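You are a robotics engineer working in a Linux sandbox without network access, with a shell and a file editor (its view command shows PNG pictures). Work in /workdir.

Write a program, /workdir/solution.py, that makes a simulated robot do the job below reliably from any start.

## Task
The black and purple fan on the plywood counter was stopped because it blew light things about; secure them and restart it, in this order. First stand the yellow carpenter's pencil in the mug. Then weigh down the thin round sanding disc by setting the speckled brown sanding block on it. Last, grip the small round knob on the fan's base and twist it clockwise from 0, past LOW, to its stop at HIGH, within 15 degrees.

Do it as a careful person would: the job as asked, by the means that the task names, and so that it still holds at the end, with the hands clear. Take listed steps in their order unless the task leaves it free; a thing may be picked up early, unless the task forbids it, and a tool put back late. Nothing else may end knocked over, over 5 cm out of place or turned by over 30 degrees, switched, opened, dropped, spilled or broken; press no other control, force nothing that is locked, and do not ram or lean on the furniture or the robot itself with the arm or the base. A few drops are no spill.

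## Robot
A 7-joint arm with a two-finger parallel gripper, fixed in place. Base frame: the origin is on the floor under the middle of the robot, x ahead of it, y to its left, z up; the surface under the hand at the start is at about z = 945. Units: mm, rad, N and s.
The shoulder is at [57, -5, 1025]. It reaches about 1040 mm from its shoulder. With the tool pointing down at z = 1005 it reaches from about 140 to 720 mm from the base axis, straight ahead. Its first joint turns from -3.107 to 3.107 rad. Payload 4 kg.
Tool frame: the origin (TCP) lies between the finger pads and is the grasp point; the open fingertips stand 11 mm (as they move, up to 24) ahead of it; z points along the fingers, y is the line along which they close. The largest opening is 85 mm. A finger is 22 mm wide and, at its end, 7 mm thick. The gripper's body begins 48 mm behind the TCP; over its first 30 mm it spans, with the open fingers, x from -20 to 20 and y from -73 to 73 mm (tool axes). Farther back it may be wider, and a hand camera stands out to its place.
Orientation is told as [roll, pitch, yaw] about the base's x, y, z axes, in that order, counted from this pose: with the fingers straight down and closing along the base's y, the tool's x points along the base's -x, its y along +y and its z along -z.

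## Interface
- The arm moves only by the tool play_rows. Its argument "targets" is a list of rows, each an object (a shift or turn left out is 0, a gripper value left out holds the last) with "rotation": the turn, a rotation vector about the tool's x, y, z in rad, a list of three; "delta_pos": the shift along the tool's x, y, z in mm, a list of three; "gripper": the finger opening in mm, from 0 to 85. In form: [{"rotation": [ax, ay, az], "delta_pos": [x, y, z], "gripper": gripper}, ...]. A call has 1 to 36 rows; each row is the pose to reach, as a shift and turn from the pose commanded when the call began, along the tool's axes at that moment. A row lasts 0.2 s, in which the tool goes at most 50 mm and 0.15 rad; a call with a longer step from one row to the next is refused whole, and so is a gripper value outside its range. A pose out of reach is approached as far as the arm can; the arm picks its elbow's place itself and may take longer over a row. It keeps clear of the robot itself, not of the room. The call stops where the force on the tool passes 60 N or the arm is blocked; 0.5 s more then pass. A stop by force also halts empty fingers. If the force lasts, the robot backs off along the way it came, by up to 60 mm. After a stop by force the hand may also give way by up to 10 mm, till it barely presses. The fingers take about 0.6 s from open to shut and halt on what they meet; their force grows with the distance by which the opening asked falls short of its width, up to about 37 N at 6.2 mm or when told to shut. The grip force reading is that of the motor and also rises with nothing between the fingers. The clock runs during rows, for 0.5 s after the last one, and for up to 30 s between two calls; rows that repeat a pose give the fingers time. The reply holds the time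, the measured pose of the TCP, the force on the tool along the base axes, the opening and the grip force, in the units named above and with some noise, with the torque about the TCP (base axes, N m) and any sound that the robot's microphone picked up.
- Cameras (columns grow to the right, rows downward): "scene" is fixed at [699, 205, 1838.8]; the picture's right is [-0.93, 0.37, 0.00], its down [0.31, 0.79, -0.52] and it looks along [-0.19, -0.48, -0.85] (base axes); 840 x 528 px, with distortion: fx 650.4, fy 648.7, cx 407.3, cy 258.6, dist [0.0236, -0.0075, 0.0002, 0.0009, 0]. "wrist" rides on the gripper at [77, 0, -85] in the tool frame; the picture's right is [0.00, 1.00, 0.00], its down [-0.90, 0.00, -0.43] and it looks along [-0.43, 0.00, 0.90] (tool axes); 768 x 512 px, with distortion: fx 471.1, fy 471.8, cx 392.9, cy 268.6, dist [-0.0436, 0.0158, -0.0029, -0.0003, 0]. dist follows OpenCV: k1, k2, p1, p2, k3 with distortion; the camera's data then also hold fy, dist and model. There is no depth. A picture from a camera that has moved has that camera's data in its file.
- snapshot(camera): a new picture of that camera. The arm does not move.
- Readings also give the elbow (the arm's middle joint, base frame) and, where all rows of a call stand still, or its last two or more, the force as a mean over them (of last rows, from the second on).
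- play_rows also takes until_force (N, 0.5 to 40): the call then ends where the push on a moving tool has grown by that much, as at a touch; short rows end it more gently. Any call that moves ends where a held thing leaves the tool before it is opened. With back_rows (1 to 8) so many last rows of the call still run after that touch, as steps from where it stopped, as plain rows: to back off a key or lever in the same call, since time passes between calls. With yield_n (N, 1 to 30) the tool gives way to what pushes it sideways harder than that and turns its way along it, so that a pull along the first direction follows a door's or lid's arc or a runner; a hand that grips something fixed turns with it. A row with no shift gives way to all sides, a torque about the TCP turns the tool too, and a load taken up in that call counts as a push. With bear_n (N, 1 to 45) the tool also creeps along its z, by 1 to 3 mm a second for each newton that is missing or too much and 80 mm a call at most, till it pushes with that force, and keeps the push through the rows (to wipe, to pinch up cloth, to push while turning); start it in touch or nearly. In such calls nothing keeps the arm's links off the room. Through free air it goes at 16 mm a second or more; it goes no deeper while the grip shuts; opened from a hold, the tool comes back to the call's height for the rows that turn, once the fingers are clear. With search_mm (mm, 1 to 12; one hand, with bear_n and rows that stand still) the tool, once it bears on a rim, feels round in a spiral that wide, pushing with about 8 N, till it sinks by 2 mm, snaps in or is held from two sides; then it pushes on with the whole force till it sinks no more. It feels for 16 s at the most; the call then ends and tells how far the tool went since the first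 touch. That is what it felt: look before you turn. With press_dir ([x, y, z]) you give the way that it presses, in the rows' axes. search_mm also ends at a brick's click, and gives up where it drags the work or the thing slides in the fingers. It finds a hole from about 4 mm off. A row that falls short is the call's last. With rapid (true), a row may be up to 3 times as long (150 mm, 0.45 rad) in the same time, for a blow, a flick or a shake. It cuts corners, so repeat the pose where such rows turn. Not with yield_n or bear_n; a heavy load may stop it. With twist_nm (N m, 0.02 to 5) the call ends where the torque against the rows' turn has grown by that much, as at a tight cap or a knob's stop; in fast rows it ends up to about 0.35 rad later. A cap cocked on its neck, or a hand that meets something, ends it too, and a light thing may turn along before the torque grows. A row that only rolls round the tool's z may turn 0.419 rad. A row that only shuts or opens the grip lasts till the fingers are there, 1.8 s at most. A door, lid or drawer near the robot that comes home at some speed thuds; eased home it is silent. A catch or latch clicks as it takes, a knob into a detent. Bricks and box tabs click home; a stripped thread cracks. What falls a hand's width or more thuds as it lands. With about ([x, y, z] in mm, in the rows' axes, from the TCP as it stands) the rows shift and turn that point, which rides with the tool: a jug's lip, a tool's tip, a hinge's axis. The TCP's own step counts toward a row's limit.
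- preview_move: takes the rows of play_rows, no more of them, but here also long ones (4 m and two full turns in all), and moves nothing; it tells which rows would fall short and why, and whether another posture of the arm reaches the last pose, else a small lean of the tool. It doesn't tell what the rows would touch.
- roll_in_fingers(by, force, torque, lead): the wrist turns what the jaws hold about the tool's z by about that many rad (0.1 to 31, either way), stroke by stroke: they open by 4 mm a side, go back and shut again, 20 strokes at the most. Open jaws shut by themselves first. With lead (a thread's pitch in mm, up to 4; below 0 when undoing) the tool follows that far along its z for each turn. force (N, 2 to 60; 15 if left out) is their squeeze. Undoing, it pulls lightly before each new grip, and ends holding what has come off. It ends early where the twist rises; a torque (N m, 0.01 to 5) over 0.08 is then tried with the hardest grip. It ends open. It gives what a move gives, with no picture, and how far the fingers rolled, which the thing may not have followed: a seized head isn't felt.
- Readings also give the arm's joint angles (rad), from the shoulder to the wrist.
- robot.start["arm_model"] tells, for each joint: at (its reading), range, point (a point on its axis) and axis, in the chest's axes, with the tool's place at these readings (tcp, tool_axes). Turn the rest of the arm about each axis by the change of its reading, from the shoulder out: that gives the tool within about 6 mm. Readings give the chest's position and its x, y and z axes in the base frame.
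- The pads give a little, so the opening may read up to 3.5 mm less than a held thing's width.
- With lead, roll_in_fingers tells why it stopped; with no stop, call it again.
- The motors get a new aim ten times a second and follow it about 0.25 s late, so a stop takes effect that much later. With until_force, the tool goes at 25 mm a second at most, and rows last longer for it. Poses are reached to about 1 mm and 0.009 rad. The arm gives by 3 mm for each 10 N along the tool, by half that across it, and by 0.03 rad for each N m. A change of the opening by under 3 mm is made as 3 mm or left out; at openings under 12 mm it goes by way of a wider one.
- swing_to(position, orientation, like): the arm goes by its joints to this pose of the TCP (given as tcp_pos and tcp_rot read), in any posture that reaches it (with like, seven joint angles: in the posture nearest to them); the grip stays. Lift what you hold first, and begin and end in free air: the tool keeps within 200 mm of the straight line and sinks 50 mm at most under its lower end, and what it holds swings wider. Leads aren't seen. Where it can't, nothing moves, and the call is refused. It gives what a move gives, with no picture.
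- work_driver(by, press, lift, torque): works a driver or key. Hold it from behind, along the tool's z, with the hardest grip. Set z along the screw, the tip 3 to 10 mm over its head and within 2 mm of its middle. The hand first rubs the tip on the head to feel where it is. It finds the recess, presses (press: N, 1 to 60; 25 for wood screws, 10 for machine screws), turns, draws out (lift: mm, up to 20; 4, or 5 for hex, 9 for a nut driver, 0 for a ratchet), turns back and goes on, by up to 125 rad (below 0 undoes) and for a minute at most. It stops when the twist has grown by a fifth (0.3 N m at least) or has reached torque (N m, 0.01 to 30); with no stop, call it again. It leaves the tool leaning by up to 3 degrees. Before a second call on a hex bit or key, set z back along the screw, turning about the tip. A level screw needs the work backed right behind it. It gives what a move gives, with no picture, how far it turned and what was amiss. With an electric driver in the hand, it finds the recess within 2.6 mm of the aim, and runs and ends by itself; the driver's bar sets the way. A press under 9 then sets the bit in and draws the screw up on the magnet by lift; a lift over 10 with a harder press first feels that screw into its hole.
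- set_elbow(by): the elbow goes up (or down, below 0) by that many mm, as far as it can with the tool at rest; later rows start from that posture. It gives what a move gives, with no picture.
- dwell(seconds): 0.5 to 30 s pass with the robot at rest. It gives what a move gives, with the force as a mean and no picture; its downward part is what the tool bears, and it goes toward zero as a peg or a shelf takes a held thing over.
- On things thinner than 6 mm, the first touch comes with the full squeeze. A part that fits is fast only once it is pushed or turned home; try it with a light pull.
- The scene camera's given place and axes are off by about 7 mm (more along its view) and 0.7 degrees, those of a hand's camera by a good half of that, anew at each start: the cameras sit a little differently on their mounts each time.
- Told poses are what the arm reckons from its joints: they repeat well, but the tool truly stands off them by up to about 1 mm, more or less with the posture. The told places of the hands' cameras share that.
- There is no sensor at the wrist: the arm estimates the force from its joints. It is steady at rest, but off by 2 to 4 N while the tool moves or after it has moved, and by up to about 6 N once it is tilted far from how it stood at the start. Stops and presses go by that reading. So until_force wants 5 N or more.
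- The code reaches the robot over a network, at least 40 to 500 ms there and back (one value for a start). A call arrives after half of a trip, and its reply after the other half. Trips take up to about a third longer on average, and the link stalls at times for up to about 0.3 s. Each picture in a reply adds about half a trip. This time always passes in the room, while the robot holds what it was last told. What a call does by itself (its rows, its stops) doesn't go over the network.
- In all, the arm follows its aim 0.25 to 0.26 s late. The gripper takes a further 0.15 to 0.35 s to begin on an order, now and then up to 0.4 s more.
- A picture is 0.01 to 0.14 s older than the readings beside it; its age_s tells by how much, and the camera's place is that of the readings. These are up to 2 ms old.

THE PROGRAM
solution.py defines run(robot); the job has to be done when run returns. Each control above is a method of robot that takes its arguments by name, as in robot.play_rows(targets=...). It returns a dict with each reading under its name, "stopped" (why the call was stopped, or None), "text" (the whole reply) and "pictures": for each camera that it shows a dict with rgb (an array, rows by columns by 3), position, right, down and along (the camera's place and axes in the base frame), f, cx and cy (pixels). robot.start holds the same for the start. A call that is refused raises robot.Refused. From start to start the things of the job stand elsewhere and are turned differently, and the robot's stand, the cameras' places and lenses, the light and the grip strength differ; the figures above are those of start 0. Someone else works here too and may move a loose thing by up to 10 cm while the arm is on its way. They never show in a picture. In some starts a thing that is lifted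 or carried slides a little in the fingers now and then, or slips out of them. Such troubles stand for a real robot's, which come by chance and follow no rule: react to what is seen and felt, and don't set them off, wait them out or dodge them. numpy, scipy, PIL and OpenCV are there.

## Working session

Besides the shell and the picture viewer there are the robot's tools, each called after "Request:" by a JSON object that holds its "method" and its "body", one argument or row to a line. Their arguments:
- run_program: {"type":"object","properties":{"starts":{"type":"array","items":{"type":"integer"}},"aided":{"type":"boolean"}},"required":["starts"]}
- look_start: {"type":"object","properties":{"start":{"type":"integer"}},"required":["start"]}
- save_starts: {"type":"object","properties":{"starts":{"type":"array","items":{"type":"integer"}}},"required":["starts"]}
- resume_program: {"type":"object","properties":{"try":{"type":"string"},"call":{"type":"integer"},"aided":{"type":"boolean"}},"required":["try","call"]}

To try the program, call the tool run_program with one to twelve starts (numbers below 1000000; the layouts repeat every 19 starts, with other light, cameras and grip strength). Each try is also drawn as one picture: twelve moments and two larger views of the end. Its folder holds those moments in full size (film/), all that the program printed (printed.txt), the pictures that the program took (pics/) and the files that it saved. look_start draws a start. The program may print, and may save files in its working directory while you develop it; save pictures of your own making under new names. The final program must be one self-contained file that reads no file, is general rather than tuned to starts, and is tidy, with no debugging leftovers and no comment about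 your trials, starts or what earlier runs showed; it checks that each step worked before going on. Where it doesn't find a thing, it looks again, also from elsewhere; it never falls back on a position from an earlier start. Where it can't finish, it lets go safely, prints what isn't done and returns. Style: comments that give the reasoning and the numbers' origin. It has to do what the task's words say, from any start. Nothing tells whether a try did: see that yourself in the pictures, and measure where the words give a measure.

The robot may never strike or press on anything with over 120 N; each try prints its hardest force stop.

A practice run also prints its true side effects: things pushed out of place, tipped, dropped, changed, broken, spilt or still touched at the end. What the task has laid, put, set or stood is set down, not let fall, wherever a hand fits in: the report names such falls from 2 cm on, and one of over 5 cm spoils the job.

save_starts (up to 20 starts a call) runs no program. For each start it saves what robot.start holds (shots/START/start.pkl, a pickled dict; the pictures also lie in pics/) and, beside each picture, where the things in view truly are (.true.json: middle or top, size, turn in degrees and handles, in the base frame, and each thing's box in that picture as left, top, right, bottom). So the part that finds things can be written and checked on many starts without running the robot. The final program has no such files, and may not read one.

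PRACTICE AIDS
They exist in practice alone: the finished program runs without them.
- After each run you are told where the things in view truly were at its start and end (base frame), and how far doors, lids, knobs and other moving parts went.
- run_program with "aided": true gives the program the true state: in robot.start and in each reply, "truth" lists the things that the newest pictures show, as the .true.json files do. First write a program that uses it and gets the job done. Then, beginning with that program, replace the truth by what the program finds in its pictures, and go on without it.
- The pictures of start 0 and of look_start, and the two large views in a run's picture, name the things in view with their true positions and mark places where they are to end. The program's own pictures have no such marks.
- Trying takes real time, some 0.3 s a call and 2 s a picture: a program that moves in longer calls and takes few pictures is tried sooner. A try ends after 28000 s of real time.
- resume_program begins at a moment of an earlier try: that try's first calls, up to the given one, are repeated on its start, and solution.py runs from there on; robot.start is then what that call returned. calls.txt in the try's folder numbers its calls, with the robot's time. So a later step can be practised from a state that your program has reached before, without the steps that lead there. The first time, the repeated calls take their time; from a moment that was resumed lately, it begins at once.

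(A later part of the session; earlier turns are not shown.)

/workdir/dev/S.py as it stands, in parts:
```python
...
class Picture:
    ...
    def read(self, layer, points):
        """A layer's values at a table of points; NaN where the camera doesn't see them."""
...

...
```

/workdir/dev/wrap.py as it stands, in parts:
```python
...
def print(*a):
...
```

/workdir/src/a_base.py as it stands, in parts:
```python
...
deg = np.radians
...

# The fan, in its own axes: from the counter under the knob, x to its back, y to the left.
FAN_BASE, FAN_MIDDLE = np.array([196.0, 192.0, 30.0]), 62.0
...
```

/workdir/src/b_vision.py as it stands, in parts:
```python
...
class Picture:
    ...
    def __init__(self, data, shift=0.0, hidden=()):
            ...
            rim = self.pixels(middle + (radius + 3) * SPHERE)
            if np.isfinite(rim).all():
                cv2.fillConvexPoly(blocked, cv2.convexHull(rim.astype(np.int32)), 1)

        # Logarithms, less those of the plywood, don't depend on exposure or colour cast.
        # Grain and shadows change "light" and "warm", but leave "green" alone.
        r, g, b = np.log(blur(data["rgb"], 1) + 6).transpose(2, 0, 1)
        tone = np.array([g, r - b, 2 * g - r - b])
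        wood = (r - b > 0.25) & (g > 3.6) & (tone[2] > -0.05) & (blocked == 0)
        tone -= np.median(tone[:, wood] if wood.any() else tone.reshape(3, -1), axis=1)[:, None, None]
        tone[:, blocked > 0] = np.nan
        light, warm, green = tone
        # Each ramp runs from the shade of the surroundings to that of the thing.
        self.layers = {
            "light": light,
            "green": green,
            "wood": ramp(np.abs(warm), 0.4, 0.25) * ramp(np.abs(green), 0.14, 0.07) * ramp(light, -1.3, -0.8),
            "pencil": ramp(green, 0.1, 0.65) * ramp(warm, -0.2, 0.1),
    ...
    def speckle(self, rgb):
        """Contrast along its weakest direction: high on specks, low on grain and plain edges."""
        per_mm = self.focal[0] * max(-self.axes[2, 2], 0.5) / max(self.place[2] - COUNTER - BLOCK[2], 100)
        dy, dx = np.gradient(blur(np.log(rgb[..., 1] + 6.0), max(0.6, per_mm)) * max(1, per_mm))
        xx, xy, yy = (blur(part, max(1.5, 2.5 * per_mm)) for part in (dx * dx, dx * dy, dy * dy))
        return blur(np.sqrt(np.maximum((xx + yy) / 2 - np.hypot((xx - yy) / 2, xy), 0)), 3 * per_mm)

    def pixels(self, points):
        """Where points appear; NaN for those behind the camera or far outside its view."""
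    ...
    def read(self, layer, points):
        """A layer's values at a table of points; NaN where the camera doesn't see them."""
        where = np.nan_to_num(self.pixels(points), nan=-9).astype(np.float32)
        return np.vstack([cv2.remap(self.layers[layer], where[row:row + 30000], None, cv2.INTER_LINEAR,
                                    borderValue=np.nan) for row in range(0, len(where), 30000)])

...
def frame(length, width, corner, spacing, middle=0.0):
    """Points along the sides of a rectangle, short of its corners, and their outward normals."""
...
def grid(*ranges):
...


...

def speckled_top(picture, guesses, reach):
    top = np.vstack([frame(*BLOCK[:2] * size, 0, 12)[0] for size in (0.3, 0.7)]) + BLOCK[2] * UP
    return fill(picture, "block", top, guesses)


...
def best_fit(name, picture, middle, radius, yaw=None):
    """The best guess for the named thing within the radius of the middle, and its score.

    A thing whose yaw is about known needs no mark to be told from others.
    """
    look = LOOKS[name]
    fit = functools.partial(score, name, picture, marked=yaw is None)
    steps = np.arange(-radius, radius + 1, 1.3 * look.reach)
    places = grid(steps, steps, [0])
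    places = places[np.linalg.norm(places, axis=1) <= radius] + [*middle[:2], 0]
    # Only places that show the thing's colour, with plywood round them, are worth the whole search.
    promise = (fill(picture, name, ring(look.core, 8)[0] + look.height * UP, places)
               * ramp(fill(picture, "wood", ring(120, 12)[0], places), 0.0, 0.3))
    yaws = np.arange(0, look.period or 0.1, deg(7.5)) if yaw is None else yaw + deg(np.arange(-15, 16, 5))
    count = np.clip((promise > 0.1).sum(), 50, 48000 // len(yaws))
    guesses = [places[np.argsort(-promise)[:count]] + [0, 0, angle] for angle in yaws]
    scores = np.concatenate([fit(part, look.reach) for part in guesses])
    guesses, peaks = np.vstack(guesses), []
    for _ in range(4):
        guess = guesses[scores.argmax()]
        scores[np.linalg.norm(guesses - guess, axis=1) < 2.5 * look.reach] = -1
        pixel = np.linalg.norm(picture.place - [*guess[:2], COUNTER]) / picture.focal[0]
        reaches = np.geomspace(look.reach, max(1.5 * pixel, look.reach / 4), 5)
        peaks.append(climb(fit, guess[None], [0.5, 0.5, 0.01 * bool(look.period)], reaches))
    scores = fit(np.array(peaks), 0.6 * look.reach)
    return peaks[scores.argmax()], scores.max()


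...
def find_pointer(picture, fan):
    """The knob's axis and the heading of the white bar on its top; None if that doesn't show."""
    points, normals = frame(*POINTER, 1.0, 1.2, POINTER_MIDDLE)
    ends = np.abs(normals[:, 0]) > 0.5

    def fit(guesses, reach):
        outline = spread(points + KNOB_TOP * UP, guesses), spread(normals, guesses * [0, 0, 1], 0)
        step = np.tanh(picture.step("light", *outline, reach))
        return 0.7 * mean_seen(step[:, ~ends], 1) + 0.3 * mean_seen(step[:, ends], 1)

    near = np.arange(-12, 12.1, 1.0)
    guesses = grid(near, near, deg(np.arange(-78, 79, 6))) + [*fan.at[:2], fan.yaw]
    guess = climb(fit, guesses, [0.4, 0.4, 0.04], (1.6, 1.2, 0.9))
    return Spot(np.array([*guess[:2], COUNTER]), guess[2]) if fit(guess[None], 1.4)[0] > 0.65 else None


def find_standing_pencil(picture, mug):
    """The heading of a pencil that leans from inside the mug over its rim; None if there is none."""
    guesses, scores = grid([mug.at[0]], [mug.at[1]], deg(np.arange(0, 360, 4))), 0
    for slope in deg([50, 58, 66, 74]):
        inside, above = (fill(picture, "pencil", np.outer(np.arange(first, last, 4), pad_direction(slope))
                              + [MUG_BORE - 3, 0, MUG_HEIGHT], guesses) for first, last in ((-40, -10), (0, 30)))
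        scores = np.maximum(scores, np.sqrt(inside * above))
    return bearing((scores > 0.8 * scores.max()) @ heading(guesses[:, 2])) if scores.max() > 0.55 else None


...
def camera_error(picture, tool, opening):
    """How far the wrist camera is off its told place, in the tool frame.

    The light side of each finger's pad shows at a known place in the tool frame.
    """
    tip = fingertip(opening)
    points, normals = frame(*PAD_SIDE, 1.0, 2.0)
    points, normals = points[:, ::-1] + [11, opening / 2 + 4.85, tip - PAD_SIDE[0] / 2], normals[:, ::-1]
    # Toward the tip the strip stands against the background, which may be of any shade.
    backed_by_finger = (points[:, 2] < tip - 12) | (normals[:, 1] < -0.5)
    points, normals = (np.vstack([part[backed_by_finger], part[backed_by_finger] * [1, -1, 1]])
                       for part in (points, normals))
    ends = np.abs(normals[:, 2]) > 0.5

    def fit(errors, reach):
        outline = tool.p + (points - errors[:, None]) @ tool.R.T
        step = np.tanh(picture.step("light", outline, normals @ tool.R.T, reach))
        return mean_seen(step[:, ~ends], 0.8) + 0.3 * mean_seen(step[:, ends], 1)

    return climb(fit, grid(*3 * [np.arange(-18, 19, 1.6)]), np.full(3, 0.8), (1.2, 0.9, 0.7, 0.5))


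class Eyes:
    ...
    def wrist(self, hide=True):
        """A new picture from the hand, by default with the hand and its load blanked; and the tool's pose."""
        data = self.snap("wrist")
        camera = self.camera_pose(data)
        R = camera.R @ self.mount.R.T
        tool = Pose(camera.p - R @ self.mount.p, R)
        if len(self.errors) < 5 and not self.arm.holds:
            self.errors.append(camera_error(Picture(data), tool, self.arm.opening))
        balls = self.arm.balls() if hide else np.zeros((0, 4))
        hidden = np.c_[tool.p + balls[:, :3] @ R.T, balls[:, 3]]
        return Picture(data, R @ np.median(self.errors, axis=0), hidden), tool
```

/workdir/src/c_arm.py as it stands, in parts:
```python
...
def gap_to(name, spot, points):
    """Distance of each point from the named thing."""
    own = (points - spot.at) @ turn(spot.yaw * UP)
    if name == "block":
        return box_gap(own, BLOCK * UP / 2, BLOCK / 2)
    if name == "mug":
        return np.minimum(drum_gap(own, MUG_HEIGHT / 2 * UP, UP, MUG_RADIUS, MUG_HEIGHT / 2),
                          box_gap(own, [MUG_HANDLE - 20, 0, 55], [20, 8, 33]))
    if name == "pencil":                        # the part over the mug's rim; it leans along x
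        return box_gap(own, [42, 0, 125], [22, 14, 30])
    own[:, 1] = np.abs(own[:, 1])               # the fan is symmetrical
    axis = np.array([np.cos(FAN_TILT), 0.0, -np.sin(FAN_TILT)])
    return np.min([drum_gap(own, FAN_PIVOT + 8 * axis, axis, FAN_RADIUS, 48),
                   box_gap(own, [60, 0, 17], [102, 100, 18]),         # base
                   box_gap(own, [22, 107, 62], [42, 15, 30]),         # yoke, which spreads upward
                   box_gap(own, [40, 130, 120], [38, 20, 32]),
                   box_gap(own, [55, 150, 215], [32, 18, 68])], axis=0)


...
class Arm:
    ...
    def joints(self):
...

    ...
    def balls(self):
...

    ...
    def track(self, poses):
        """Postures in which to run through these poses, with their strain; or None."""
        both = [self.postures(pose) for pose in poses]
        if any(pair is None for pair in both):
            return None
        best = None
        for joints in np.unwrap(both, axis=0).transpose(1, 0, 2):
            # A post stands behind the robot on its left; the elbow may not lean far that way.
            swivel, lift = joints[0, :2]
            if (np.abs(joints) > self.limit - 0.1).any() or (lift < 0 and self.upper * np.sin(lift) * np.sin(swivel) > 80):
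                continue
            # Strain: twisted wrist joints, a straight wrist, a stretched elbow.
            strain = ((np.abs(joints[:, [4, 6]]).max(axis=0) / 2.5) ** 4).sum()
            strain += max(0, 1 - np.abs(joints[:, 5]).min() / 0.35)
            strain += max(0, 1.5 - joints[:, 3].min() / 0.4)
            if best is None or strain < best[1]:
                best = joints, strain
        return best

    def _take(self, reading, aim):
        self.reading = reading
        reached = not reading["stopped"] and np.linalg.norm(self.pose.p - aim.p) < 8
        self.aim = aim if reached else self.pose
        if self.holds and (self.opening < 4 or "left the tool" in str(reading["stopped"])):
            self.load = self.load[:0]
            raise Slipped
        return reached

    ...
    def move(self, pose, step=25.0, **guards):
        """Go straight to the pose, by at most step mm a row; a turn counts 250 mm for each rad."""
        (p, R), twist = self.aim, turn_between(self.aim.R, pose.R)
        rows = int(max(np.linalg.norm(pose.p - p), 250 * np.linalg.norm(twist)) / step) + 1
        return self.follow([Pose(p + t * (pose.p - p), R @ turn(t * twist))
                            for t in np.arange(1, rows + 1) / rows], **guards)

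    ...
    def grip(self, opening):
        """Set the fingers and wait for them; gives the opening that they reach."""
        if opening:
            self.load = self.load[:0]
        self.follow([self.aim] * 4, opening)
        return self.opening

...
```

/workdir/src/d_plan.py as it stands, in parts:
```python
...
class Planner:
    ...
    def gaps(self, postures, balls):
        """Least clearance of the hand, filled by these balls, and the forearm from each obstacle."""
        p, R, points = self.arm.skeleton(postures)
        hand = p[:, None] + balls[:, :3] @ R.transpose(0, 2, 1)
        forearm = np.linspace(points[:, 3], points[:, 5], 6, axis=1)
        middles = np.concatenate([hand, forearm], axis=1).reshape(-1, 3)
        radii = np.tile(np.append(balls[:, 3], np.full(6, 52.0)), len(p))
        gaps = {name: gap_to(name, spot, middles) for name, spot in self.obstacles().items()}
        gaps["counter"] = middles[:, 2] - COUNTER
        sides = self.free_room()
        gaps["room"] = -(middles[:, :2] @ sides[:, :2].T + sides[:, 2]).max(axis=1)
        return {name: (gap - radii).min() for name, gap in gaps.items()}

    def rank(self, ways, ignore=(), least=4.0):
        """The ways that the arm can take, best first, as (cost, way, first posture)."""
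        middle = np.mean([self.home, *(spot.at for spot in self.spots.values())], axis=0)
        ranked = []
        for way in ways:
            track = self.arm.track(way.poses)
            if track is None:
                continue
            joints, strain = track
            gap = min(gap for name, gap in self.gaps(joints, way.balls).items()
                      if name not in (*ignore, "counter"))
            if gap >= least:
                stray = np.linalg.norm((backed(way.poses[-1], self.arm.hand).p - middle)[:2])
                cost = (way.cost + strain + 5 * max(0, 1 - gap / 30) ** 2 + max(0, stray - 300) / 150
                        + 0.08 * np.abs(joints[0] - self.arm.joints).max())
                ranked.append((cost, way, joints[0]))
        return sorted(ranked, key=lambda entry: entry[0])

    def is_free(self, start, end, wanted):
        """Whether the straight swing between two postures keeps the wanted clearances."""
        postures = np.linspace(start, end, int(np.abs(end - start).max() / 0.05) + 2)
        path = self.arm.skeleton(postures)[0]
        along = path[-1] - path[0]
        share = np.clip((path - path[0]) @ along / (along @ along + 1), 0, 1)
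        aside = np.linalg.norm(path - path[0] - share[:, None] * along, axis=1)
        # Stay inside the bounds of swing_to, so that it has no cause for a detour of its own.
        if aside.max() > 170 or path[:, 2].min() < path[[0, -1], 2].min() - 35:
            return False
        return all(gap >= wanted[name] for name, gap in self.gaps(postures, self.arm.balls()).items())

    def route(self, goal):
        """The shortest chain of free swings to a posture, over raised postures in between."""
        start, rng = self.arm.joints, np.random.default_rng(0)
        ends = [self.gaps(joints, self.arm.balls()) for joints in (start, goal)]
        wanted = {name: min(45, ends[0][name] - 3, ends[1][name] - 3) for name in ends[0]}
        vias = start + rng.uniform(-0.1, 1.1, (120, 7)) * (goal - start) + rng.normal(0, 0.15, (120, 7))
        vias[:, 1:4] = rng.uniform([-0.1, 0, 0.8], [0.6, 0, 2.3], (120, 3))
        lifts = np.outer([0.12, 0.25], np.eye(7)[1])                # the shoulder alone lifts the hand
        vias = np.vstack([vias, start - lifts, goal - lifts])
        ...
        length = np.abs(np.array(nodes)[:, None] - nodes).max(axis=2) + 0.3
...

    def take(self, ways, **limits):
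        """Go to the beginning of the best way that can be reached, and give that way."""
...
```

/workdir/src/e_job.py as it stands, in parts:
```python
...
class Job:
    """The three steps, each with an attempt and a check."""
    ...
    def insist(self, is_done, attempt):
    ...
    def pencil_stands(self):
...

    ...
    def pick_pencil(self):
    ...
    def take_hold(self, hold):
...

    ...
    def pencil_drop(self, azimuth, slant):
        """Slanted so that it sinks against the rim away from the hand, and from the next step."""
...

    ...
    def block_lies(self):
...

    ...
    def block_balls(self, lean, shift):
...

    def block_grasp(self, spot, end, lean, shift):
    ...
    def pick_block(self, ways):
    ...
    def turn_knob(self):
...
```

```bash
cd /workdir && cat src/e_job.py
```

```text
# ---------------------------------------------------------------- the job

LOOSE = ("pencil", "mug", "block", "disc")
TRIES = 6       # for each step, and so for each time that its thing is moved or slips
TOUCH = 6.0     # N; the force estimate is up to 4 N off while the arm moves
BUMP = 10.0     # N; ends an approach that meets something
SETTLE = 14.0   # N; overcomes the pads' friction, so a thing that has tipped in them comes to lie flat
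SEARCH = 150.0  # a thing may be moved by 100 mm, and a look from afar may be 50 mm off
AREA = 600.0    # the job's things stand together; what shows farther from their middle is something else
PINCH = 32.0    # from the pencil's end: the fingers stay over the rim when it stands in the mug


def apart(one, other):
    return np.linalg.norm(one.at - other.at)


class Job:
    """The three steps, each with an attempt and a check."""

    def __init__(self, robot):
        self.arm = Arm(robot)
        self.eyes = Eyes(robot, self.arm)
        self.spots = {}
        self.plan = Planner(self.arm, self.spots)
        self.carried = self.origin = None       # what was picked up last, and the way to it
        self.hold = self.pointer = None         # how the pencil is held; the knob's heading

    def insist(self, is_done, attempt):
        for _ in range(TRIES):
            if is_done():
                return
            try:
                attempt()
            except Slipped:
                self.spots[self.carried] = Spot(np.append(self.arm.pose.p[:2], COUNTER), 0.0)
                self.arm.move(raised(self.arm.aim, 40), step=10, until_force=BUMP)
        if not is_done():
            raise Unfinished(f"{TRIES} attempts have failed")

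    def put_back(self):
        """Set what the hand holds down where it was picked up."""
        arm, grasp = self.arm, self.origin.poses[-1]
        if not self.plan.take([Way([raised(grasp, 80)], arm.balls())], least=0):
            arm.move(raised(grasp, 80), step=5, until_force=BUMP)
        arm.touch(raised(grasp, -8), SETTLE)
        arm.grip(min(85, arm.opening + 22))
        arm.move(self.origin.poses[0], step=10)
        self.spots[self.carried] = Spot(np.append(grasp.p[:2], COUNTER), bearing(grasp.R[:, 0]))

    def withdraw(self):
        """Let go of whatever is held, and take the hand clear of everything."""
        try:
            if self.arm.holds:
                self.put_back()
        except Slipped:
            print(f"The {self.carried} has slipped from the fingers.")
        self.plan.take(self.overviews(0))

    # ------------------------------------------------------------ looking

    def glance(self):
        """Note what the scene camera shows; its mount makes that up to 40 mm off."""
        picture = Picture(self.eyes.snap("scene"))
        found = {name: find(name, picture, self.arm.shoulder, 1000, share=0.6) for name in LOOKS}
        found = {name: spot for name, spot in found.items() if spot}
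        if found:
            self.plan.middle = np.median([spot.at for spot in found.values()], axis=0)
        self.spots.update({name: spot for name, spot in found.items()
                           if np.linalg.norm(spot.at - self.plan.middle) < AREA})

    def overviews(self, swivel):
        """Poses that pass over the fan wherever that stands; its top is 400 mm above the counter."""
        toward = self.plan.radial(self.plan.middle)
        out = min(460, np.linalg.norm((self.plan.middle - self.arm.shoulder)[:2]))
        at = np.append(self.arm.shoulder[:2], COUNTER + 435) + out * heading(toward)
        return [Way([Pose(at, tool_axes(toward + swivel, lean))], self.arm.balls(), abs(lean - deg(62)))
                for lean in deg([62, 54, 70])]

    def picture_from(self, ways):
        """A picture from the best of these poses, where there is room to open the fingers; or None."""
        if not self.plan.take(ways, least=35):
            return None
        if not self.arm.holds and self.arm.opening < 80:
            self.arm.grip(85)
        return self.eyes.wrist()[0]

    def search(self, name):
        """Look for a thing all over: for the fan from high up, for the others from place to place."""
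        if name == "fan":
            stations = map(self.overviews, deg([0, -30, 30, -60, 60]))
        else:
            stations = (self.top_views(self.plan.middle + offset, 480) for offset in [0, *ring(230, 6)[0]])
        for ways in stations:
            picture = self.picture_from(ways)
            spot = picture and find(name, picture, self.plan.middle, AREA, share=0.75)
            if spot:
                self.spots[name] = spot
                return
        raise Unfinished(f"the {name} could not be found")

    def view(self, point, azimuth, tilt, distance, side=0.0):
        """The pose from which the wrist camera shows the point just above the fingers."""
        sight, R = tool_axes(azimuth, tilt)[:, 2], tool_axes(azimuth, tilt + CAMERA_PITCH - 0.1)
        return Pose(point - distance * (sight + side * R[:, 1]) - R @ CAMERA_PLACE, R)

    def top_views(self, point, distance):
        """Ways to look at a point from above, past any load."""
        sides = (0.45, -0.45) if self.arm.holds else (0,)
        return [Way([self.view(point, self.plan.radial(point) + swivel, tilt, distance, side)], self.arm.balls(),
                    abs(tilt) + 0.3 * abs(swivel))
                for swivel, tilt, side in grid(np.linspace(-1.8, 1.8, 7), (0, 0.25, -0.25, 0.5, 0.75), sides)]

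    def views(self, name, distance):
        """Ways to look at a thing. The fan's knob is seen from the front, as steeply as the head allows."""
        spot = self.spots[name]
        if name != "fan":
            return self.top_views(spot.at, distance)
        return [Way([self.view(spot.at + KNOB_TOP * UP, spot.yaw + swivel, tilt, distance + 50)], self.arm.balls(),
                    abs(swivel) + 3 * tilt) for swivel, tilt in grid((0, 0.3, -0.3, 0.6, -0.6), (0.7, 0.85))]

    def see(self, name, picture, share=0.9):
        """Measure a thing near where it was last; None if the picture doesn't show it there."""
        last, period = self.spots[name], LOOKS[name].period
        spot = find(name, picture, last.at, SEARCH, share, last.yaw if name == "fan" else None)
        if spot and period:
            spot = Spot(spot.at, last.yaw + wrap(spot.yaw - last.yaw, period))
        return spot

    def is_at(self, name, within, share):
        """Whether a new picture shows the thing within so many mm of where it was last."""
        last = self.spots[name]
        spot = find(name, self.eyes.wrist()[0], last.at, SEARCH, share, last.yaw)
        return spot is not None and apart(spot, last) < within

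    def inspect(self, name):
        """Measure a thing from a good place, and give that picture. If it is gone, search anew."""
        for distance in (330, 450, 330, 400, 450, 330):
            picture = self.picture_from(self.views(name, distance))
            if picture is None:
                continue
            last, spot = self.spots[name], self.see(name, picture)
            if spot is None:
                if distance == 450:
                    self.search(name)
                continue
            self.spots[name] = spot
            for other in set(self.plan.obstacles()) & {"mug", "block"} - {name}:
                seen = self.see(other, picture)             # an obstacle may have been moved too
                if seen and apart(seen, self.spots[other]) > 40:
                    self.spots[other] = seen
            if apart(spot, last) < 60:                      # else it is seen too much from the side
                return picture
        raise Unfinished(f"there is no good view of the {name}")

    def look_around(self):
        """Find everything, and measure what the hand has to keep clear of."""
        self.glance()
        for name in ("fan", *LOOSE):
            if name not in self.spots:
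                self.search(name)
        self.inspect_knob()
        self.inspect("block")

    def close_in(self, name, way, grasp):
        """Look at a thing from the start of the way, and fit the way to it; None if it has moved."""
        spot = self.see(name, self.eyes.wrist()[0], share=0.7)
        if spot is None:
            return None
        last, self.spots[name] = self.spots[name], spot
        if apart(spot, last) > 12 or abs(spot.yaw - last.yaw) > deg(8):
            return None
        way = grasp(spot, *way.how)
        return way if self.arm.move(way.poses[0]) else None

    # ------------------------------------------------------------ the pencil

    def pencil_stands(self):
        picture = self.inspect("mug")
        self.plan.pencil_lean = find_standing_pencil(picture, self.spots["mug"])
        return self.plan.pencil_lean is not None

    def pencil_grasp(self, spot, end, lean, opening):
        """Pinch the pencil near one end, with the fingers leaning toward the other.

        Tipping the hand back then lets the pencil hang. The lower corner of the
        22 mm wide fingertips is 1 mm above the counter.
        """
        azimuth = spot.yaw + end
        R = tool_axes(azimuth, lean)
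        corner = spot.at - (PENCIL[0] / 2 - PINCH) * heading(azimuth) + UP
        grasp = Pose(corner - R @ [-11, 0, fingertip(PENCIL[1])], R)
        near = raised(grasp, 12)
        return Way([raised(backed(near, 45), 35), near, grasp], hand_balls(opening),
                   abs(lean - deg(42)) * 3 + (36 - opening) / 20, (end, lean, opening))

    def pick_pencil(self):
        arm = self.arm
        self.inspect("pencil")
        hows = grid((0, np.pi), deg([15, 25, 33, 42, 50]), (36, 27))
        way = self.plan.take([self.pencil_grasp(self.spots["pencil"], *how) for how in hows], least=2)
        if way is None:
            raise Unfinished("there is no room to grasp the pencil")
        _, lean, opening = way.how
        arm.grip(opening)
        way = self.close_in("pencil", way, self.pencil_grasp)
        if way is None:
            return False
        above, near, grasp = way.poses
        if arm.move(near, step=5, until_force=BUMP) and self.is_at("pencil", 8, share=0.6):
            # The pencil is only 7 mm thick: feel for the counter, and grip 2 mm above it.
            arm.move(raised(grasp, -6), step=1.5, until_force=TOUCH)
            height = arm.pose.p[2] - grasp.p[2]
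            arm.ease(8)
            if height < 4 and arm.move(raised(grasp, height + 2), step=3) and 5 < arm.grip(0) < 20:
                self.carried, self.origin = "pencil", way
                self.take_hold(Hold([-11, 0, fingertip(PENCIL[1])] + 2.5 * pad_direction(lean - np.pi / 2),
                                    lean, PENCIL[0] - PINCH))
                arm.move(raised(grasp, 70), step=10)
                return True
            arm.grip(opening)
        arm.move(above, step=10)
        return False

    def take_hold(self, hold):
        self.hold = hold
        along = np.arange(hold.length - PENCIL[0] - PENCIL_POINT, hold.length + PENCIL_POINT, 12)
        self.arm.load = np.c_[hold.pinch + np.outer(along, pad_direction(hold.angle)), np.full(len(along), 8)]

    def pencil_pose(self, R, height):
        """The pose that puts the yellow part's lower end at this height in the mug.

        That end passes the rim in the middle; lower down, the slanting pencil is centred as a whole.
        """
        along = R @ pad_direction(self.hold.angle)
        aside = (along / -along[2] + UP) * max(0, MUG_HEIGHT - height) / 2
        return Pose(self.spots["mug"].at + height * UP + aside - R @ self.hold.pinch - self.hold.length * along, R)

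    def pencil_drop(self, azimuth, slant):
        """Slanted so that it sinks against the rim away from the hand, and from the next step."""
        R = tool_axes(azimuth, self.hold.angle + slant - np.pi / 2)
        top = Spot(self.spots["mug"].at - 60 * heading(azimuth), 0)
        in_the_way = sum(max(0, 1 - apart(top, self.spots[name]) / 220) for name in ("block", "disc"))
        poses = [self.pencil_pose(R, height) for height in (MUG_HEIGHT + 55, MUG_HEIGHT, MUG_FLOOR)]
        return Way([*poses, backed(poses[-1], 90)], hand_balls(36), abs(slant - deg(10)) * 3 + 2 * in_the_way)

    def insert_pencil(self):
        """Lower the held pencil into the mug; let go only if it stands on the bottom."""
        arm = self.arm
        for _ in range(4):
            way = self.plan.take([self.pencil_drop(*how) for how in deg(grid(range(0, 360, 15), (10, 18)))], least=1)
            if way is None:
                return False
            planned = self.hold
            self.take_hold(find_held_pencil(*self.eyes.wrist(hide=False), planned, arm.opening) or planned)
            if abs(self.hold.angle - planned.angle) < deg(10):
                break
        R = way.poses[0].R
        above = self.pencil_pose(R, MUG_HEIGHT + 55)
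        arm.move(above, step=10)
        # With the end just under the rim, the camera sees half of the mug: the end is either
        # inside it (within 27 mm of its middle) or, if someone has moved it, beside it.
        if (arm.move(self.pencil_pose(R, MUG_HEIGHT + PENCIL_POINT + 5), step=5, until_force=TOUCH)
                and arm.move(self.pencil_pose(R, MUG_HEIGHT - 15), step=4, until_force=TOUCH)
                and self.is_at("mug", 27, share=0.3)):
            bottom = self.pencil_pose(R, MUG_FLOOR)
            # Point down it bears 22 mm early; the rim would stop it 87 mm early.
            if arm.touch(raised(bottom, -15), TOUCH) and arm.pose.p[2] - bottom.p[2] < 45:
                arm.grip(36)
                self.plan.pencil_lean = bearing(-R @ pad_direction(self.hold.angle))
                arm.move(backed(arm.aim, 90), step=12)
                return True
        arm.move(above, step=10)
        return False

    def stand_pencil(self):
        if self.pick_pencil():
            for _ in range(3):
                if self.insert_pencil():
                    return
                self.inspect("mug")
            self.put_back()

    # ------------------------------------------------------------ the block

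    def block_lies(self):
        picture = self.inspect("disc")
        block = find("block", picture, self.spots["disc"].at, 100)
        if block:
            self.spots["block"] = block
        return block is not None and apart(block, self.spots["disc"]) < 25

    def block_pose(self, at, azimuth, lean, shift):
        """Across the block's width, shift mm ahead of its middle, the fingertips 5 mm above its foot."""
        height = 5 + fingertip(BLOCK[1]) * np.cos(lean) + 11 * np.sin(lean)
        return Pose(at + height * UP + (shift - 5 * np.sin(lean)) * heading(azimuth), tool_axes(azimuth, lean))

    def block_balls(self, lean, shift):
        pose = self.block_pose(np.zeros(3), 0.0, lean, shift)
        return np.c_[(grid((-40, 0, 40), (-16, 16), [15]) - pose.p) @ pose.R, np.full(6, 20)]

    def block_grasp(self, spot, end, lean, shift):
        grasp = self.block_pose(spot.at, spot.yaw + end, lean, shift)
        return Way([raised(backed(grasp, 70), 40), raised(backed(grasp, 35), 20), raised(grasp, 60), grasp],
                   hand_balls(85), abs(lean - deg(45)) + abs(shift) / 40, (end, lean, shift))

    def block_drop(self, at, azimuth, lean, shift, cost=0.0):
        down = self.block_pose(at, azimuth, lean, shift)
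        return Way([raised(down, 50), raised(backed(down, 50), 30), down],
                   np.vstack([hand_balls(85), self.block_balls(lean, shift)]), cost)

    def drops_on_disc(self, lean, shift):
        """In the disc's middle; else 14 mm off it, away from the mug or toward the robot."""
        at = self.spots["disc"].at + DISC_THICKNESS * UP
        toward = self.plan.radial(at)
        offsets = [np.zeros(3), 14 * heading(bearing(at - self.spots["mug"].at)), -14 * heading(toward)]
        return [self.block_drop(at + offset, toward + swivel, lean, shift, np.linalg.norm(offset) / 10)
                for swivel in deg(np.arange(-105, 106, 15)) for offset in offsets]

    def drops_at(self, spot, lean, shift):
        return [self.block_drop(spot.at, spot.yaw + end, lean, shift) for end in (0, np.pi)]

    def block_grasps(self, spot, drops):
        """The ways to grasp the block at the spot after which one of the drops can follow."""
        ways = []
        for how in grid(deg([0, 15, 25, 32, 38, 45, 53]), (0, 15, 30, -15, -30)):
            grasps = self.plan.rank([self.block_grasp(spot, end, *how) for end in (0, np.pi)], ignore=["block"])
            ends = grasps and self.plan.rank(drops(*how), ignore=["block"])
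            if ends:
                ways += [way._replace(cost=way.cost + ends[0][0]) for _, way, _ in grasps]
        return ways

    def plan_block(self):
        """Grasps, and the drops that follow them: on the disc if that can be done in one go.

        A far disc needs a leaning hand, for which there may be no room at the
        block. The block is then first turned and shifted for a better grasp.
        """
        spot = self.spots["block"]
        ways = self.block_grasps(spot, self.drops_on_disc)
        if ways:
            return ways, self.drops_on_disc
        toward = heading(bearing(self.spots["disc"].at - spot.at))
        for shift, swivel in grid((40, 0, 80), deg([45, -45, 70, -70, 20, -20, 0])):
            rest = Spot(spot.at + shift * toward, self.plan.radial(spot.at) + swivel)
            drops = functools.partial(self.drops_at, rest)
            ways = self.block_grasps(spot, drops)
            if ways and self.block_grasps(rest, self.drops_on_disc):
                return ways, drops
        raise Unfinished("there is no room to grasp the block")

    def pick_block(self, ways):
        arm = self.arm
        way = self.plan.take(ways, ignore=["block"])
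        way = way and self.close_in("block", way, self.block_grasp)
        if way is None:
            return False
        grasp = way.poses[-1]
        if arm.move(grasp, step=5, until_force=BUMP) and self.is_at("block", 10, share=0.3):
            if abs(arm.grip(0) - BLOCK[1]) < 5:
                self.carried, self.origin = "block", way
                arm.load = self.block_balls(*way.how[1:])
                del self.spots["block"]
                arm.move(raised(grasp, 60), step=10)
                return True
            arm.grip(85)
        arm.move(way.poses[0], step=10)
        return False

    def set_block(self, drops):
        """Lower the held block till it lies flat. It hides the disc, so the check comes afterwards."""
        arm = self.arm
        way = self.plan.take(drops(*self.origin.how[1:]))
        if way is None:
            return False
        above, clear, down = way.poses
        # It may hang lower than it was gripped, by nearly its own height.
        if arm.touch(raised(down, -12), SETTLE) and arm.pose.p[2] - down.p[2] < BLOCK[2] + 10:
            arm.grip(85)
            arm.move(clear, step=12)
            self.spots["block"] = Spot(np.append(down.p[:2], COUNTER), bearing(down.R[:, 0]))
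            return True
        arm.move(above, step=10)
        return False

    def weigh_disc(self):
        self.inspect("block")
        ways, drops = self.plan_block()
        if self.pick_block(ways) and not self.set_block(drops):
            self.put_back()

    # ------------------------------------------------------------ the knob

    def see_pointer(self, picture):
        """Read the knob. Its pointer also places the fan better than the base's rounded edges do."""
        fan = self.spots["fan"]
        pointer = find_pointer(picture, fan)
        if pointer:
            self.spots["fan"], self.pointer = Spot(pointer.at, fan.yaw), pointer.yaw - fan.yaw
        return pointer is not None

    def inspect_knob(self):
        if not self.see_pointer(self.inspect("fan")):
            self.search("fan")
            if not self.see_pointer(self.inspect("fan")):
                raise Unfinished("the fan's knob could not be seen")

    def knob_is_high(self):
        """The pointer is read to 4 degrees, so this keeps within the 15 that are allowed."""
        return self.pointer - POINTER_AT_HIGH < deg(8)

    def knob_pose(self, swivel, lean):
        """The head overhangs the knob, so the hand comes from the front, nearly level."""
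        fan = self.spots["fan"]
        R = tool_axes(fan.yaw + swivel, lean)
        return Pose(fan.at + KNOB_WAIST * UP - 12 * R[:, 2], R)

    def knob_stroke(self, first, span, lean):
        """A swing of the hand round the knob, as wide as the fan's yoke and the other things allow."""
        arc = [self.knob_pose(swivel, lean) for swivel in np.linspace(first, first - span, 5)]
        return Way([raised(backed(arc[2], 130), 70), raised(backed(arc[0], 65), 10), *arc, backed(arc[-1], 65)],
                   hand_balls(50), (deg(44) - span) * 2 + abs(2 * first - span) + abs(lean - deg(75)) * 3,
                   (first, span, lean))

    def turn_knob(self):
        arm = self.arm
        self.inspect_knob()
        hows = deg(grid((21, 16, 8, 0, -8), (42, 32, 22, 14), (62, 68, 75, 82)))
        way = self.plan.take([self.knob_stroke(*how) for how in hows], least=3)
        if way is None:
            raise Unfinished("there is no room to reach the knob")
        first, span, lean = way.how

        def look():
            return self.see_pointer(self.eyes.wrist(hide=False)[0])

        arm.grip(50)
        if look() and arm.move(self.knob_stroke(*way.how).poses[1], step=10, until_force=BUMP):
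            stroke = span
            for _ in range(int(deg(120) / span) + 4):
                if not (look() and stroke == span
                        and arm.move(self.knob_pose(first, lean), step=6, until_force=BUMP) and look()):
                    break
                # The fan slides easily, so the last stroke aims only 3 degrees past the stop.
                stroke = min(span, self.pointer - POINTER_AT_HIGH + deg(3))
                if stroke > 0 and abs(arm.grip(0) - KNOB_WIDTH) < 6:
                    arm.move(self.knob_pose(first - stroke, lean), step=10, twist_nm=0.9)
                arm.grip(50)
            arm.move(raised(backed(arm.aim, 65), 10), step=10)
        arm.move(way.poses[0], step=15)


def run(robot):
    job = Job(robot)
    steps = [("stand the pencil in the mug", job.pencil_stands, job.stand_pencil),
             ("set the block on the disc", job.block_lies, job.weigh_disc),
             ("turn the knob to HIGH", job.knob_is_high, job.turn_knob)]
    try:
        job.look_around()
        while steps:
            job.insist(*steps[0][1:])
            steps.pop(0)
    except (Unfinished, robot.Refused) as reason:
        print(f"Stopped: {reason}. Not done: {'; '.join(step[0] for step in steps)}.")
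    job.withdraw()
```

```bash
cd /workdir && cp -r src dev/src_before_tidy && cat dev/build.sh && python - <<'E'
import ast,re,collections
s=open('dev/S.py').read()
t=ast.parse(s)
words=collections.Counter(re.findall(r'[A-Za-z_]\w*',s))
defs=set()
for n in ast.walk(t):
    if isinstance(n,(ast.FunctionDef,ast.ClassDef)): defs.add(n.name)
    if isinstance(n,ast.Name) and isinstance(n.ctx,ast.Store): defs.add(n.id)
    if isinstance(n,ast.Attribute) and isinstance(n.ctx,ast.Store): defs.add(n.attr)
    if isinstance(n,(ast.Import,ast.ImportFrom)):
        for a in n.names: defs.add(a.asname or a.name)
print('used once:',[d for d in defs if words[d]<2])
# locals that are stored and never loaded
for f in ast.walk(t):
    if isinstance(f,ast.FunctionDef):
        st={n.id for n in ast.walk(f) if isinstance(n,ast.Name) and isinstance(n.ctx,ast.Store)}|{a.arg for a in f.args.args}
        ld={n.id for n in ast.walk(f) if isinstance(n,ast.Name) and isinstance(n.ctx,ast.Load)}
        u=st-ld-{'_','self'}
        if u: print(f.name,u)
for i,l in enumerate(s.splitlines(),1):
    if len(l)>115: print(i,len(l),l.strip()[:70])
E
grep -n -i -E "trial|start [0-9]|earlier|debug|truth|open\(|pickle|print\(" dev/S.py
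```

```text
cd /workdir; cat src/a_base.py src/b_vision.py src/c_arm.py src/d_plan.py src/e_job.py > dev/S.py
used once: []
speckled_top {'reach'}
575 123 if (np.abs(joints) > self.limit - 0.1).any() or (lift < 0 and self.upp
1016 117 way = self.plan.take([self.pencil_drop(*how) for how in deg(grid(range
822:            print(f"The {self.carried} has slipped from the fingers.")
1229:        print(f"Stopped: {reason}. Not done: {'; '.join(step[0] for step in steps)}.")
```

```bash
cd /workdir && python - <<'E'
def sub(fn, pairs):
    s=open(fn).read()
    for a,b in pairs:
        assert s.count(a)==1,(fn,a,s.count(a))
        s=s.replace(a,b)
    open(fn,'w').write(s)

sub('src/a_base.py',[
("# The fan, in its own axes: from the counter under the knob, x to its back, y to the left.",
 "# The fan, measured in its own axes: from the counter under the knob, x to its back, y to the left."),
])
sub('src/b_vision.py',[
("""        wood = (r - b > 0.25) & (g > 3.6) & (tone[2] > -0.05) & (blocked == 0)
""","""        # Most of what is warm in hue, and neither dark nor reddish, is plywood.
        wood = (r - b > 0.25) & (g > 3.6) & (tone[2] > -0.05) & (blocked == 0)
"""),
('''        """Contrast along its weakest direction: high on specks, low on grain and plain edges."""
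''','''        """Contrast along its weakest direction: high on specks, low on grain and plain edges.

        The blurs scale with the distance, so that they suit specks of a millimetre or two.
        """
'''),
("""        where = np.nan_to_num(self.pixels(points), nan=-9).astype(np.float32)
""","""        where = np.nan_to_num(self.pixels(points), nan=-9).astype(np.float32)
        # remap takes fewer than 32767 rows at a time.
"""),
("""def speckled_top(picture, guesses, reach):
""",'''def speckled_top(picture, guesses, reach):
    """Specks all over the top, and not only along its edges."""
'''),
("""    count = np.clip((promise > 0.1).sum(), 50, 48000 // len(yaws))
""","""    count = np.clip((promise > 0.1).sum(), 50, 48000 // len(yaws))     # the cap keeps the search short
"""),
("""    for _ in range(4):
        guess = guesses[scores.argmax()]
""","""    # The coarse grid may rank them wrongly, so the four best peaks are refined, down to 1.5 pixels.
    for _ in range(4):
        guess = guesses[scores.argmax()]
"""),
("""    near = np.arange(-12, 12.1, 1.0)
""","""    # The base places the knob to within 12 mm, and the pointer's travel is 60 degrees either way.
    # A white bar on black fits at nearly 1; a streak of light lacks its ends and one of its sides.
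    near = np.arange(-12, 12.1, 1.0)
"""),
("""    for slope in deg([50, 58, 66, 74]):
""","""    # From the bottom's far edge to the rim it slopes at 51 degrees; from nearer by, more steeply.
    # It has to show both under and over the rim, which a pencil lying behind the mug can't do.
    for slope in deg([50, 58, 66, 74]):
"""),
("""    The light side of each finger's pad shows at a known place in the tool frame.
""","""    The light side of each finger's pad shows at a known place in the tool frame:
    half the finger's width out, with its middle 4.85 mm behind the pad's face.
"""),
("""        if len(self.errors) < 5 and not self.arm.holds:
""","""        if len(self.errors) < 5 and not self.arm.holds:     # the median of five outvotes a bad fit
"""),
])
sub('src/c_arm.py',[
('''    """Distance of each point from the named thing."""''',
 '''    """Distance of each point from the named thing, as boxes and drums round its measured shape."""'''),
("""            # A post stands behind the robot on its left; the elbow may not lean far that way.
            swivel, lift = joints[0, :2]
            if (np.abs(joints) > self.limit - 0.1).any() or (lift < 0 and self.upper * np.sin(lift) * np.sin(swivel) > 80):
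                continue
""","""            # A post stands behind the robot on its left; the elbow may not lean far that way.
            swivel, lift = joints[0, :2]
            near_post = lift < 0 and self.upper * np.sin(lift) * np.sin(swivel) > 80
            if near_post or (np.abs(joints) > self.limit - 0.1).any():
                continue
"""),
("""    def _take(self, reading, aim):
        self.reading = reading
""",'''    def _take(self, reading, aim):
        """Note a reply; tells whether the aim was reached, allowing for the arm's give.

        The thinnest load is the 7 mm pencil, so fingers under 4 mm apart hold nothing.
        """
        self.reading = reading
'''),
('''        """Go straight to the pose, by at most step mm a row; a turn counts 250 mm for each rad."""
''','''        """Go straight to the pose, by at most step mm a row.

        A turn counts 250 mm for each rad, which keeps it under a row's 0.15 rad.
        """
'''),
('''        """Set the fingers and wait for them; gives the opening that they reach."""
''','''        """Set the fingers and give them 1.3 s (four rows and the pause); gives the opening reached."""
'''),
])
sub('src/d_plan.py',[
("""        radii = np.tile(np.append(balls[:, 3], np.full(6, 52.0)), len(p))
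""","""        radii = np.tile(np.append(balls[:, 3], np.full(6, 52.0)), len(p))   # the forearm is 104 mm thick at most
"""),
('''        """The ways that the arm can take, best first, as (cost, way, first posture)."""
''','''        """The ways that the arm can take, best first, as (cost, way, first posture).

        Less than 30 mm of clearance weighs most; then come strain, a wrist that
        strays from the known area, and a long way there.
        """
'''),
("""        # Stay inside the bounds of swing_to, so that it has no cause for a detour of its own.
""","""        # Stay inside the 200 and 50 mm bounds of swing_to, so that it has no cause for a detour.
"""),
('''        """The shortest chain of free swings to a posture, over raised postures in between."""
''','''        """The shortest chain of free swings to a posture, over raised postures in between.

        Swings keep 45 mm from everything, which covers the scene camera's error, or
        as much as their ends do. The hand goes no higher than it does to pass the fan.
        """
'''),
])
sub('src/e_job.py',[
("""    def insist(self, is_done, attempt):
""",'''    def insist(self, is_done, attempt):
        """Attempt a step till its check passes. What slips out is sought under the hand first."""
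'''),
("""    def pencil_stands(self):
""",'''    def pencil_stands(self):
        """Check: the pencil shows inside the mug and leans over its rim."""
'''),
("""    def pick_pencil(self):
        arm = self.arm
""",'''    def pick_pencil(self):
        """Lift the pencil; tells whether the fingers shut on something of about its width."""
        arm = self.arm
'''),
("""    def take_hold(self, hold):
""",'''    def take_hold(self, hold):
        """Note how the pencil is held. Its point may be at either end, so both get room for it."""
'''),
("""        for _ in range(4):
            way = self.plan.take([self.pencil_drop(*how) for how in deg(grid(range(0, 360, 15), (10, 18)))], least=1)
""","""        hows = deg(grid(range(0, 360, 15), (10, 18)))
        for _ in range(4):                      # it may have turned in the fingers on the way
            way = self.plan.take([self.pencil_drop(*how) for how in hows], least=1)
"""),
("""    def block_lies(self):
""",'''    def block_lies(self):
        """Check: the block's middle is within 25 mm of the disc's, so nine tenths or so rest on it."""
'''),
("""    def block_balls(self, lean, shift):
""",'''    def block_balls(self, lean, shift):
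        """Balls in the tool frame that fill the held block."""
'''),
("""    def block_grasp(self, spot, end, lean, shift):
""",'''    def block_grasp(self, spot, end, lean, shift):
        """A lean of 45 degrees is liked best: the camera sees past the fingers, and the arm reaches far."""
'''),
("""    def pick_block(self, ways):
        arm = self.arm
""",'''    def pick_block(self, ways):
        """Lift the block; tells whether the fingers shut on its width (the pads give by 3.5 mm)."""
        arm = self.arm
'''),
("""    def turn_knob(self):
        arm = self.arm
""",'''    def turn_knob(self):
        """Grip, swing clockwise, let go and swing back, reading the pointer before each grip.

        The torque limit is well over what the detents need, and guards the knob if it jams.
        """
        arm = self.arm
'''),
("""def run(robot):
    job = Job(robot)
""",'''def run(robot):
    """Do the steps in their order. The fan is only started once both things are seen to be secure."""
    job = Job(robot)
'''),
])
E
python - <<'E'
import numpy as np
# share of the block's footprint on the disc at 25 mm offset
x,y=np.meshgrid(np.linspace(-55,55,221),np.linspace(-31,31,125))
for d in ((25,0),(0,25),(17.7,17.7),(14,0)):
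    print(d,((x+d[0])**2+(y+d[1])**2<62.5**2).mean())
print(np.degrees(np.arctan2(87,70)))
E
```

```text
(25, 0) 0.8145882352941176
(0, 25) 0.9137013574660634
(17.7, 17.7) 0.8535384615384616
(14, 0) 0.9141357466063348
51.17992424918311
```

```bash
cd /workdir && sed -i 's/so nine tenths or so rest on it/so four fifths or more rest on it/' src/e_job.py && sed -i 's/# A white bar on black fits at nearly 1; a streak of light lacks its ends and one of its sides./# A white bar on black fits at nearly 1, a lone edge at about a third./' src/b_vision.py && sed -i "s/# the forearm is 104 mm thick at most/# 52: the forearm's radius/" src/d_plan.py && sh dev/mk.sh clean && python - <<'E'
import ast,difflib
def norm(s):
    t=ast.parse(s)
    for n in ast.walk(t):
        if isinstance(n,(ast.FunctionDef,ast.ClassDef,ast.Module)) and ast.get_docstring(n): n.body=n.body[1:]
    return ast.unparse(t).splitlines()
old=''.join(open('dev/src_before_tidy/'+f).read() for f in ['a_base.py','b_vision.py','c_arm.py','d_plan.py','e_job.py'])
new=open('solution.py').read()
print('\n'.join(l for l in difflib.unified_diff(norm(old),norm(new),lineterm='',n=0)))
print(max(map(len,new.splitlines())))
E
tail -20 solution.py; md5sum solution.py
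```

```text
python3.13: No module named pyflakes
1272 dev/S.py
--- 
+++ 
@@ -401 +401,2 @@
-            if (np.abs(joints) > self.limit - 0.1).any() or (lift < 0 and self.upper * np.sin(lift) * np.sin(swivel) > 80):
+            near_post = lift < 0 and self.upper * np.sin(lift) * np.sin(swivel) > 80
+            if near_post or (np.abs(joints) > self.limit - 0.1).any():
@@ -763,0 +765 @@
+        hows = deg(grid(range(0, 360, 15), (10, 18)))
@@ -765 +767 @@
-            way = self.plan.take([self.pencil_drop(*how) for how in deg(grid(range(0, 360, 15), (10, 18)))], least=1)
+            way = self.plan.take([self.pencil_drop(*how) for how in hows], least=1)
115
                    arm.move(self.knob_pose(first - stroke, lean), step=10, twist_nm=0.9)
                arm.grip(50)
            arm.move(raised(backed(arm.aim, 65), 10), step=10)
        arm.move(way.poses[0], step=15)


def run(robot):
    """Do the steps in their order. The fan is only started once both things are seen to be secure."""
    job = Job(robot)
    steps = [("stand the pencil in the mug", job.pencil_stands, job.stand_pencil),
             ("set the block on the disc", job.block_lies, job.weigh_disc),
             ("turn the knob to HIGH", job.knob_is_high, job.turn_knob)]
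    try:
        job.look_around()
        while steps:
            job.insist(*steps[0][1:])
            steps.pop(0)
    except (Unfinished, robot.Refused) as reason:
        print(f"Stopped: {reason}. Not done: {'; '.join(step[0] for step in steps)}.")
    job.withdraw()
25da0808a1991d7c70a7d35389198aad  solution.py
```

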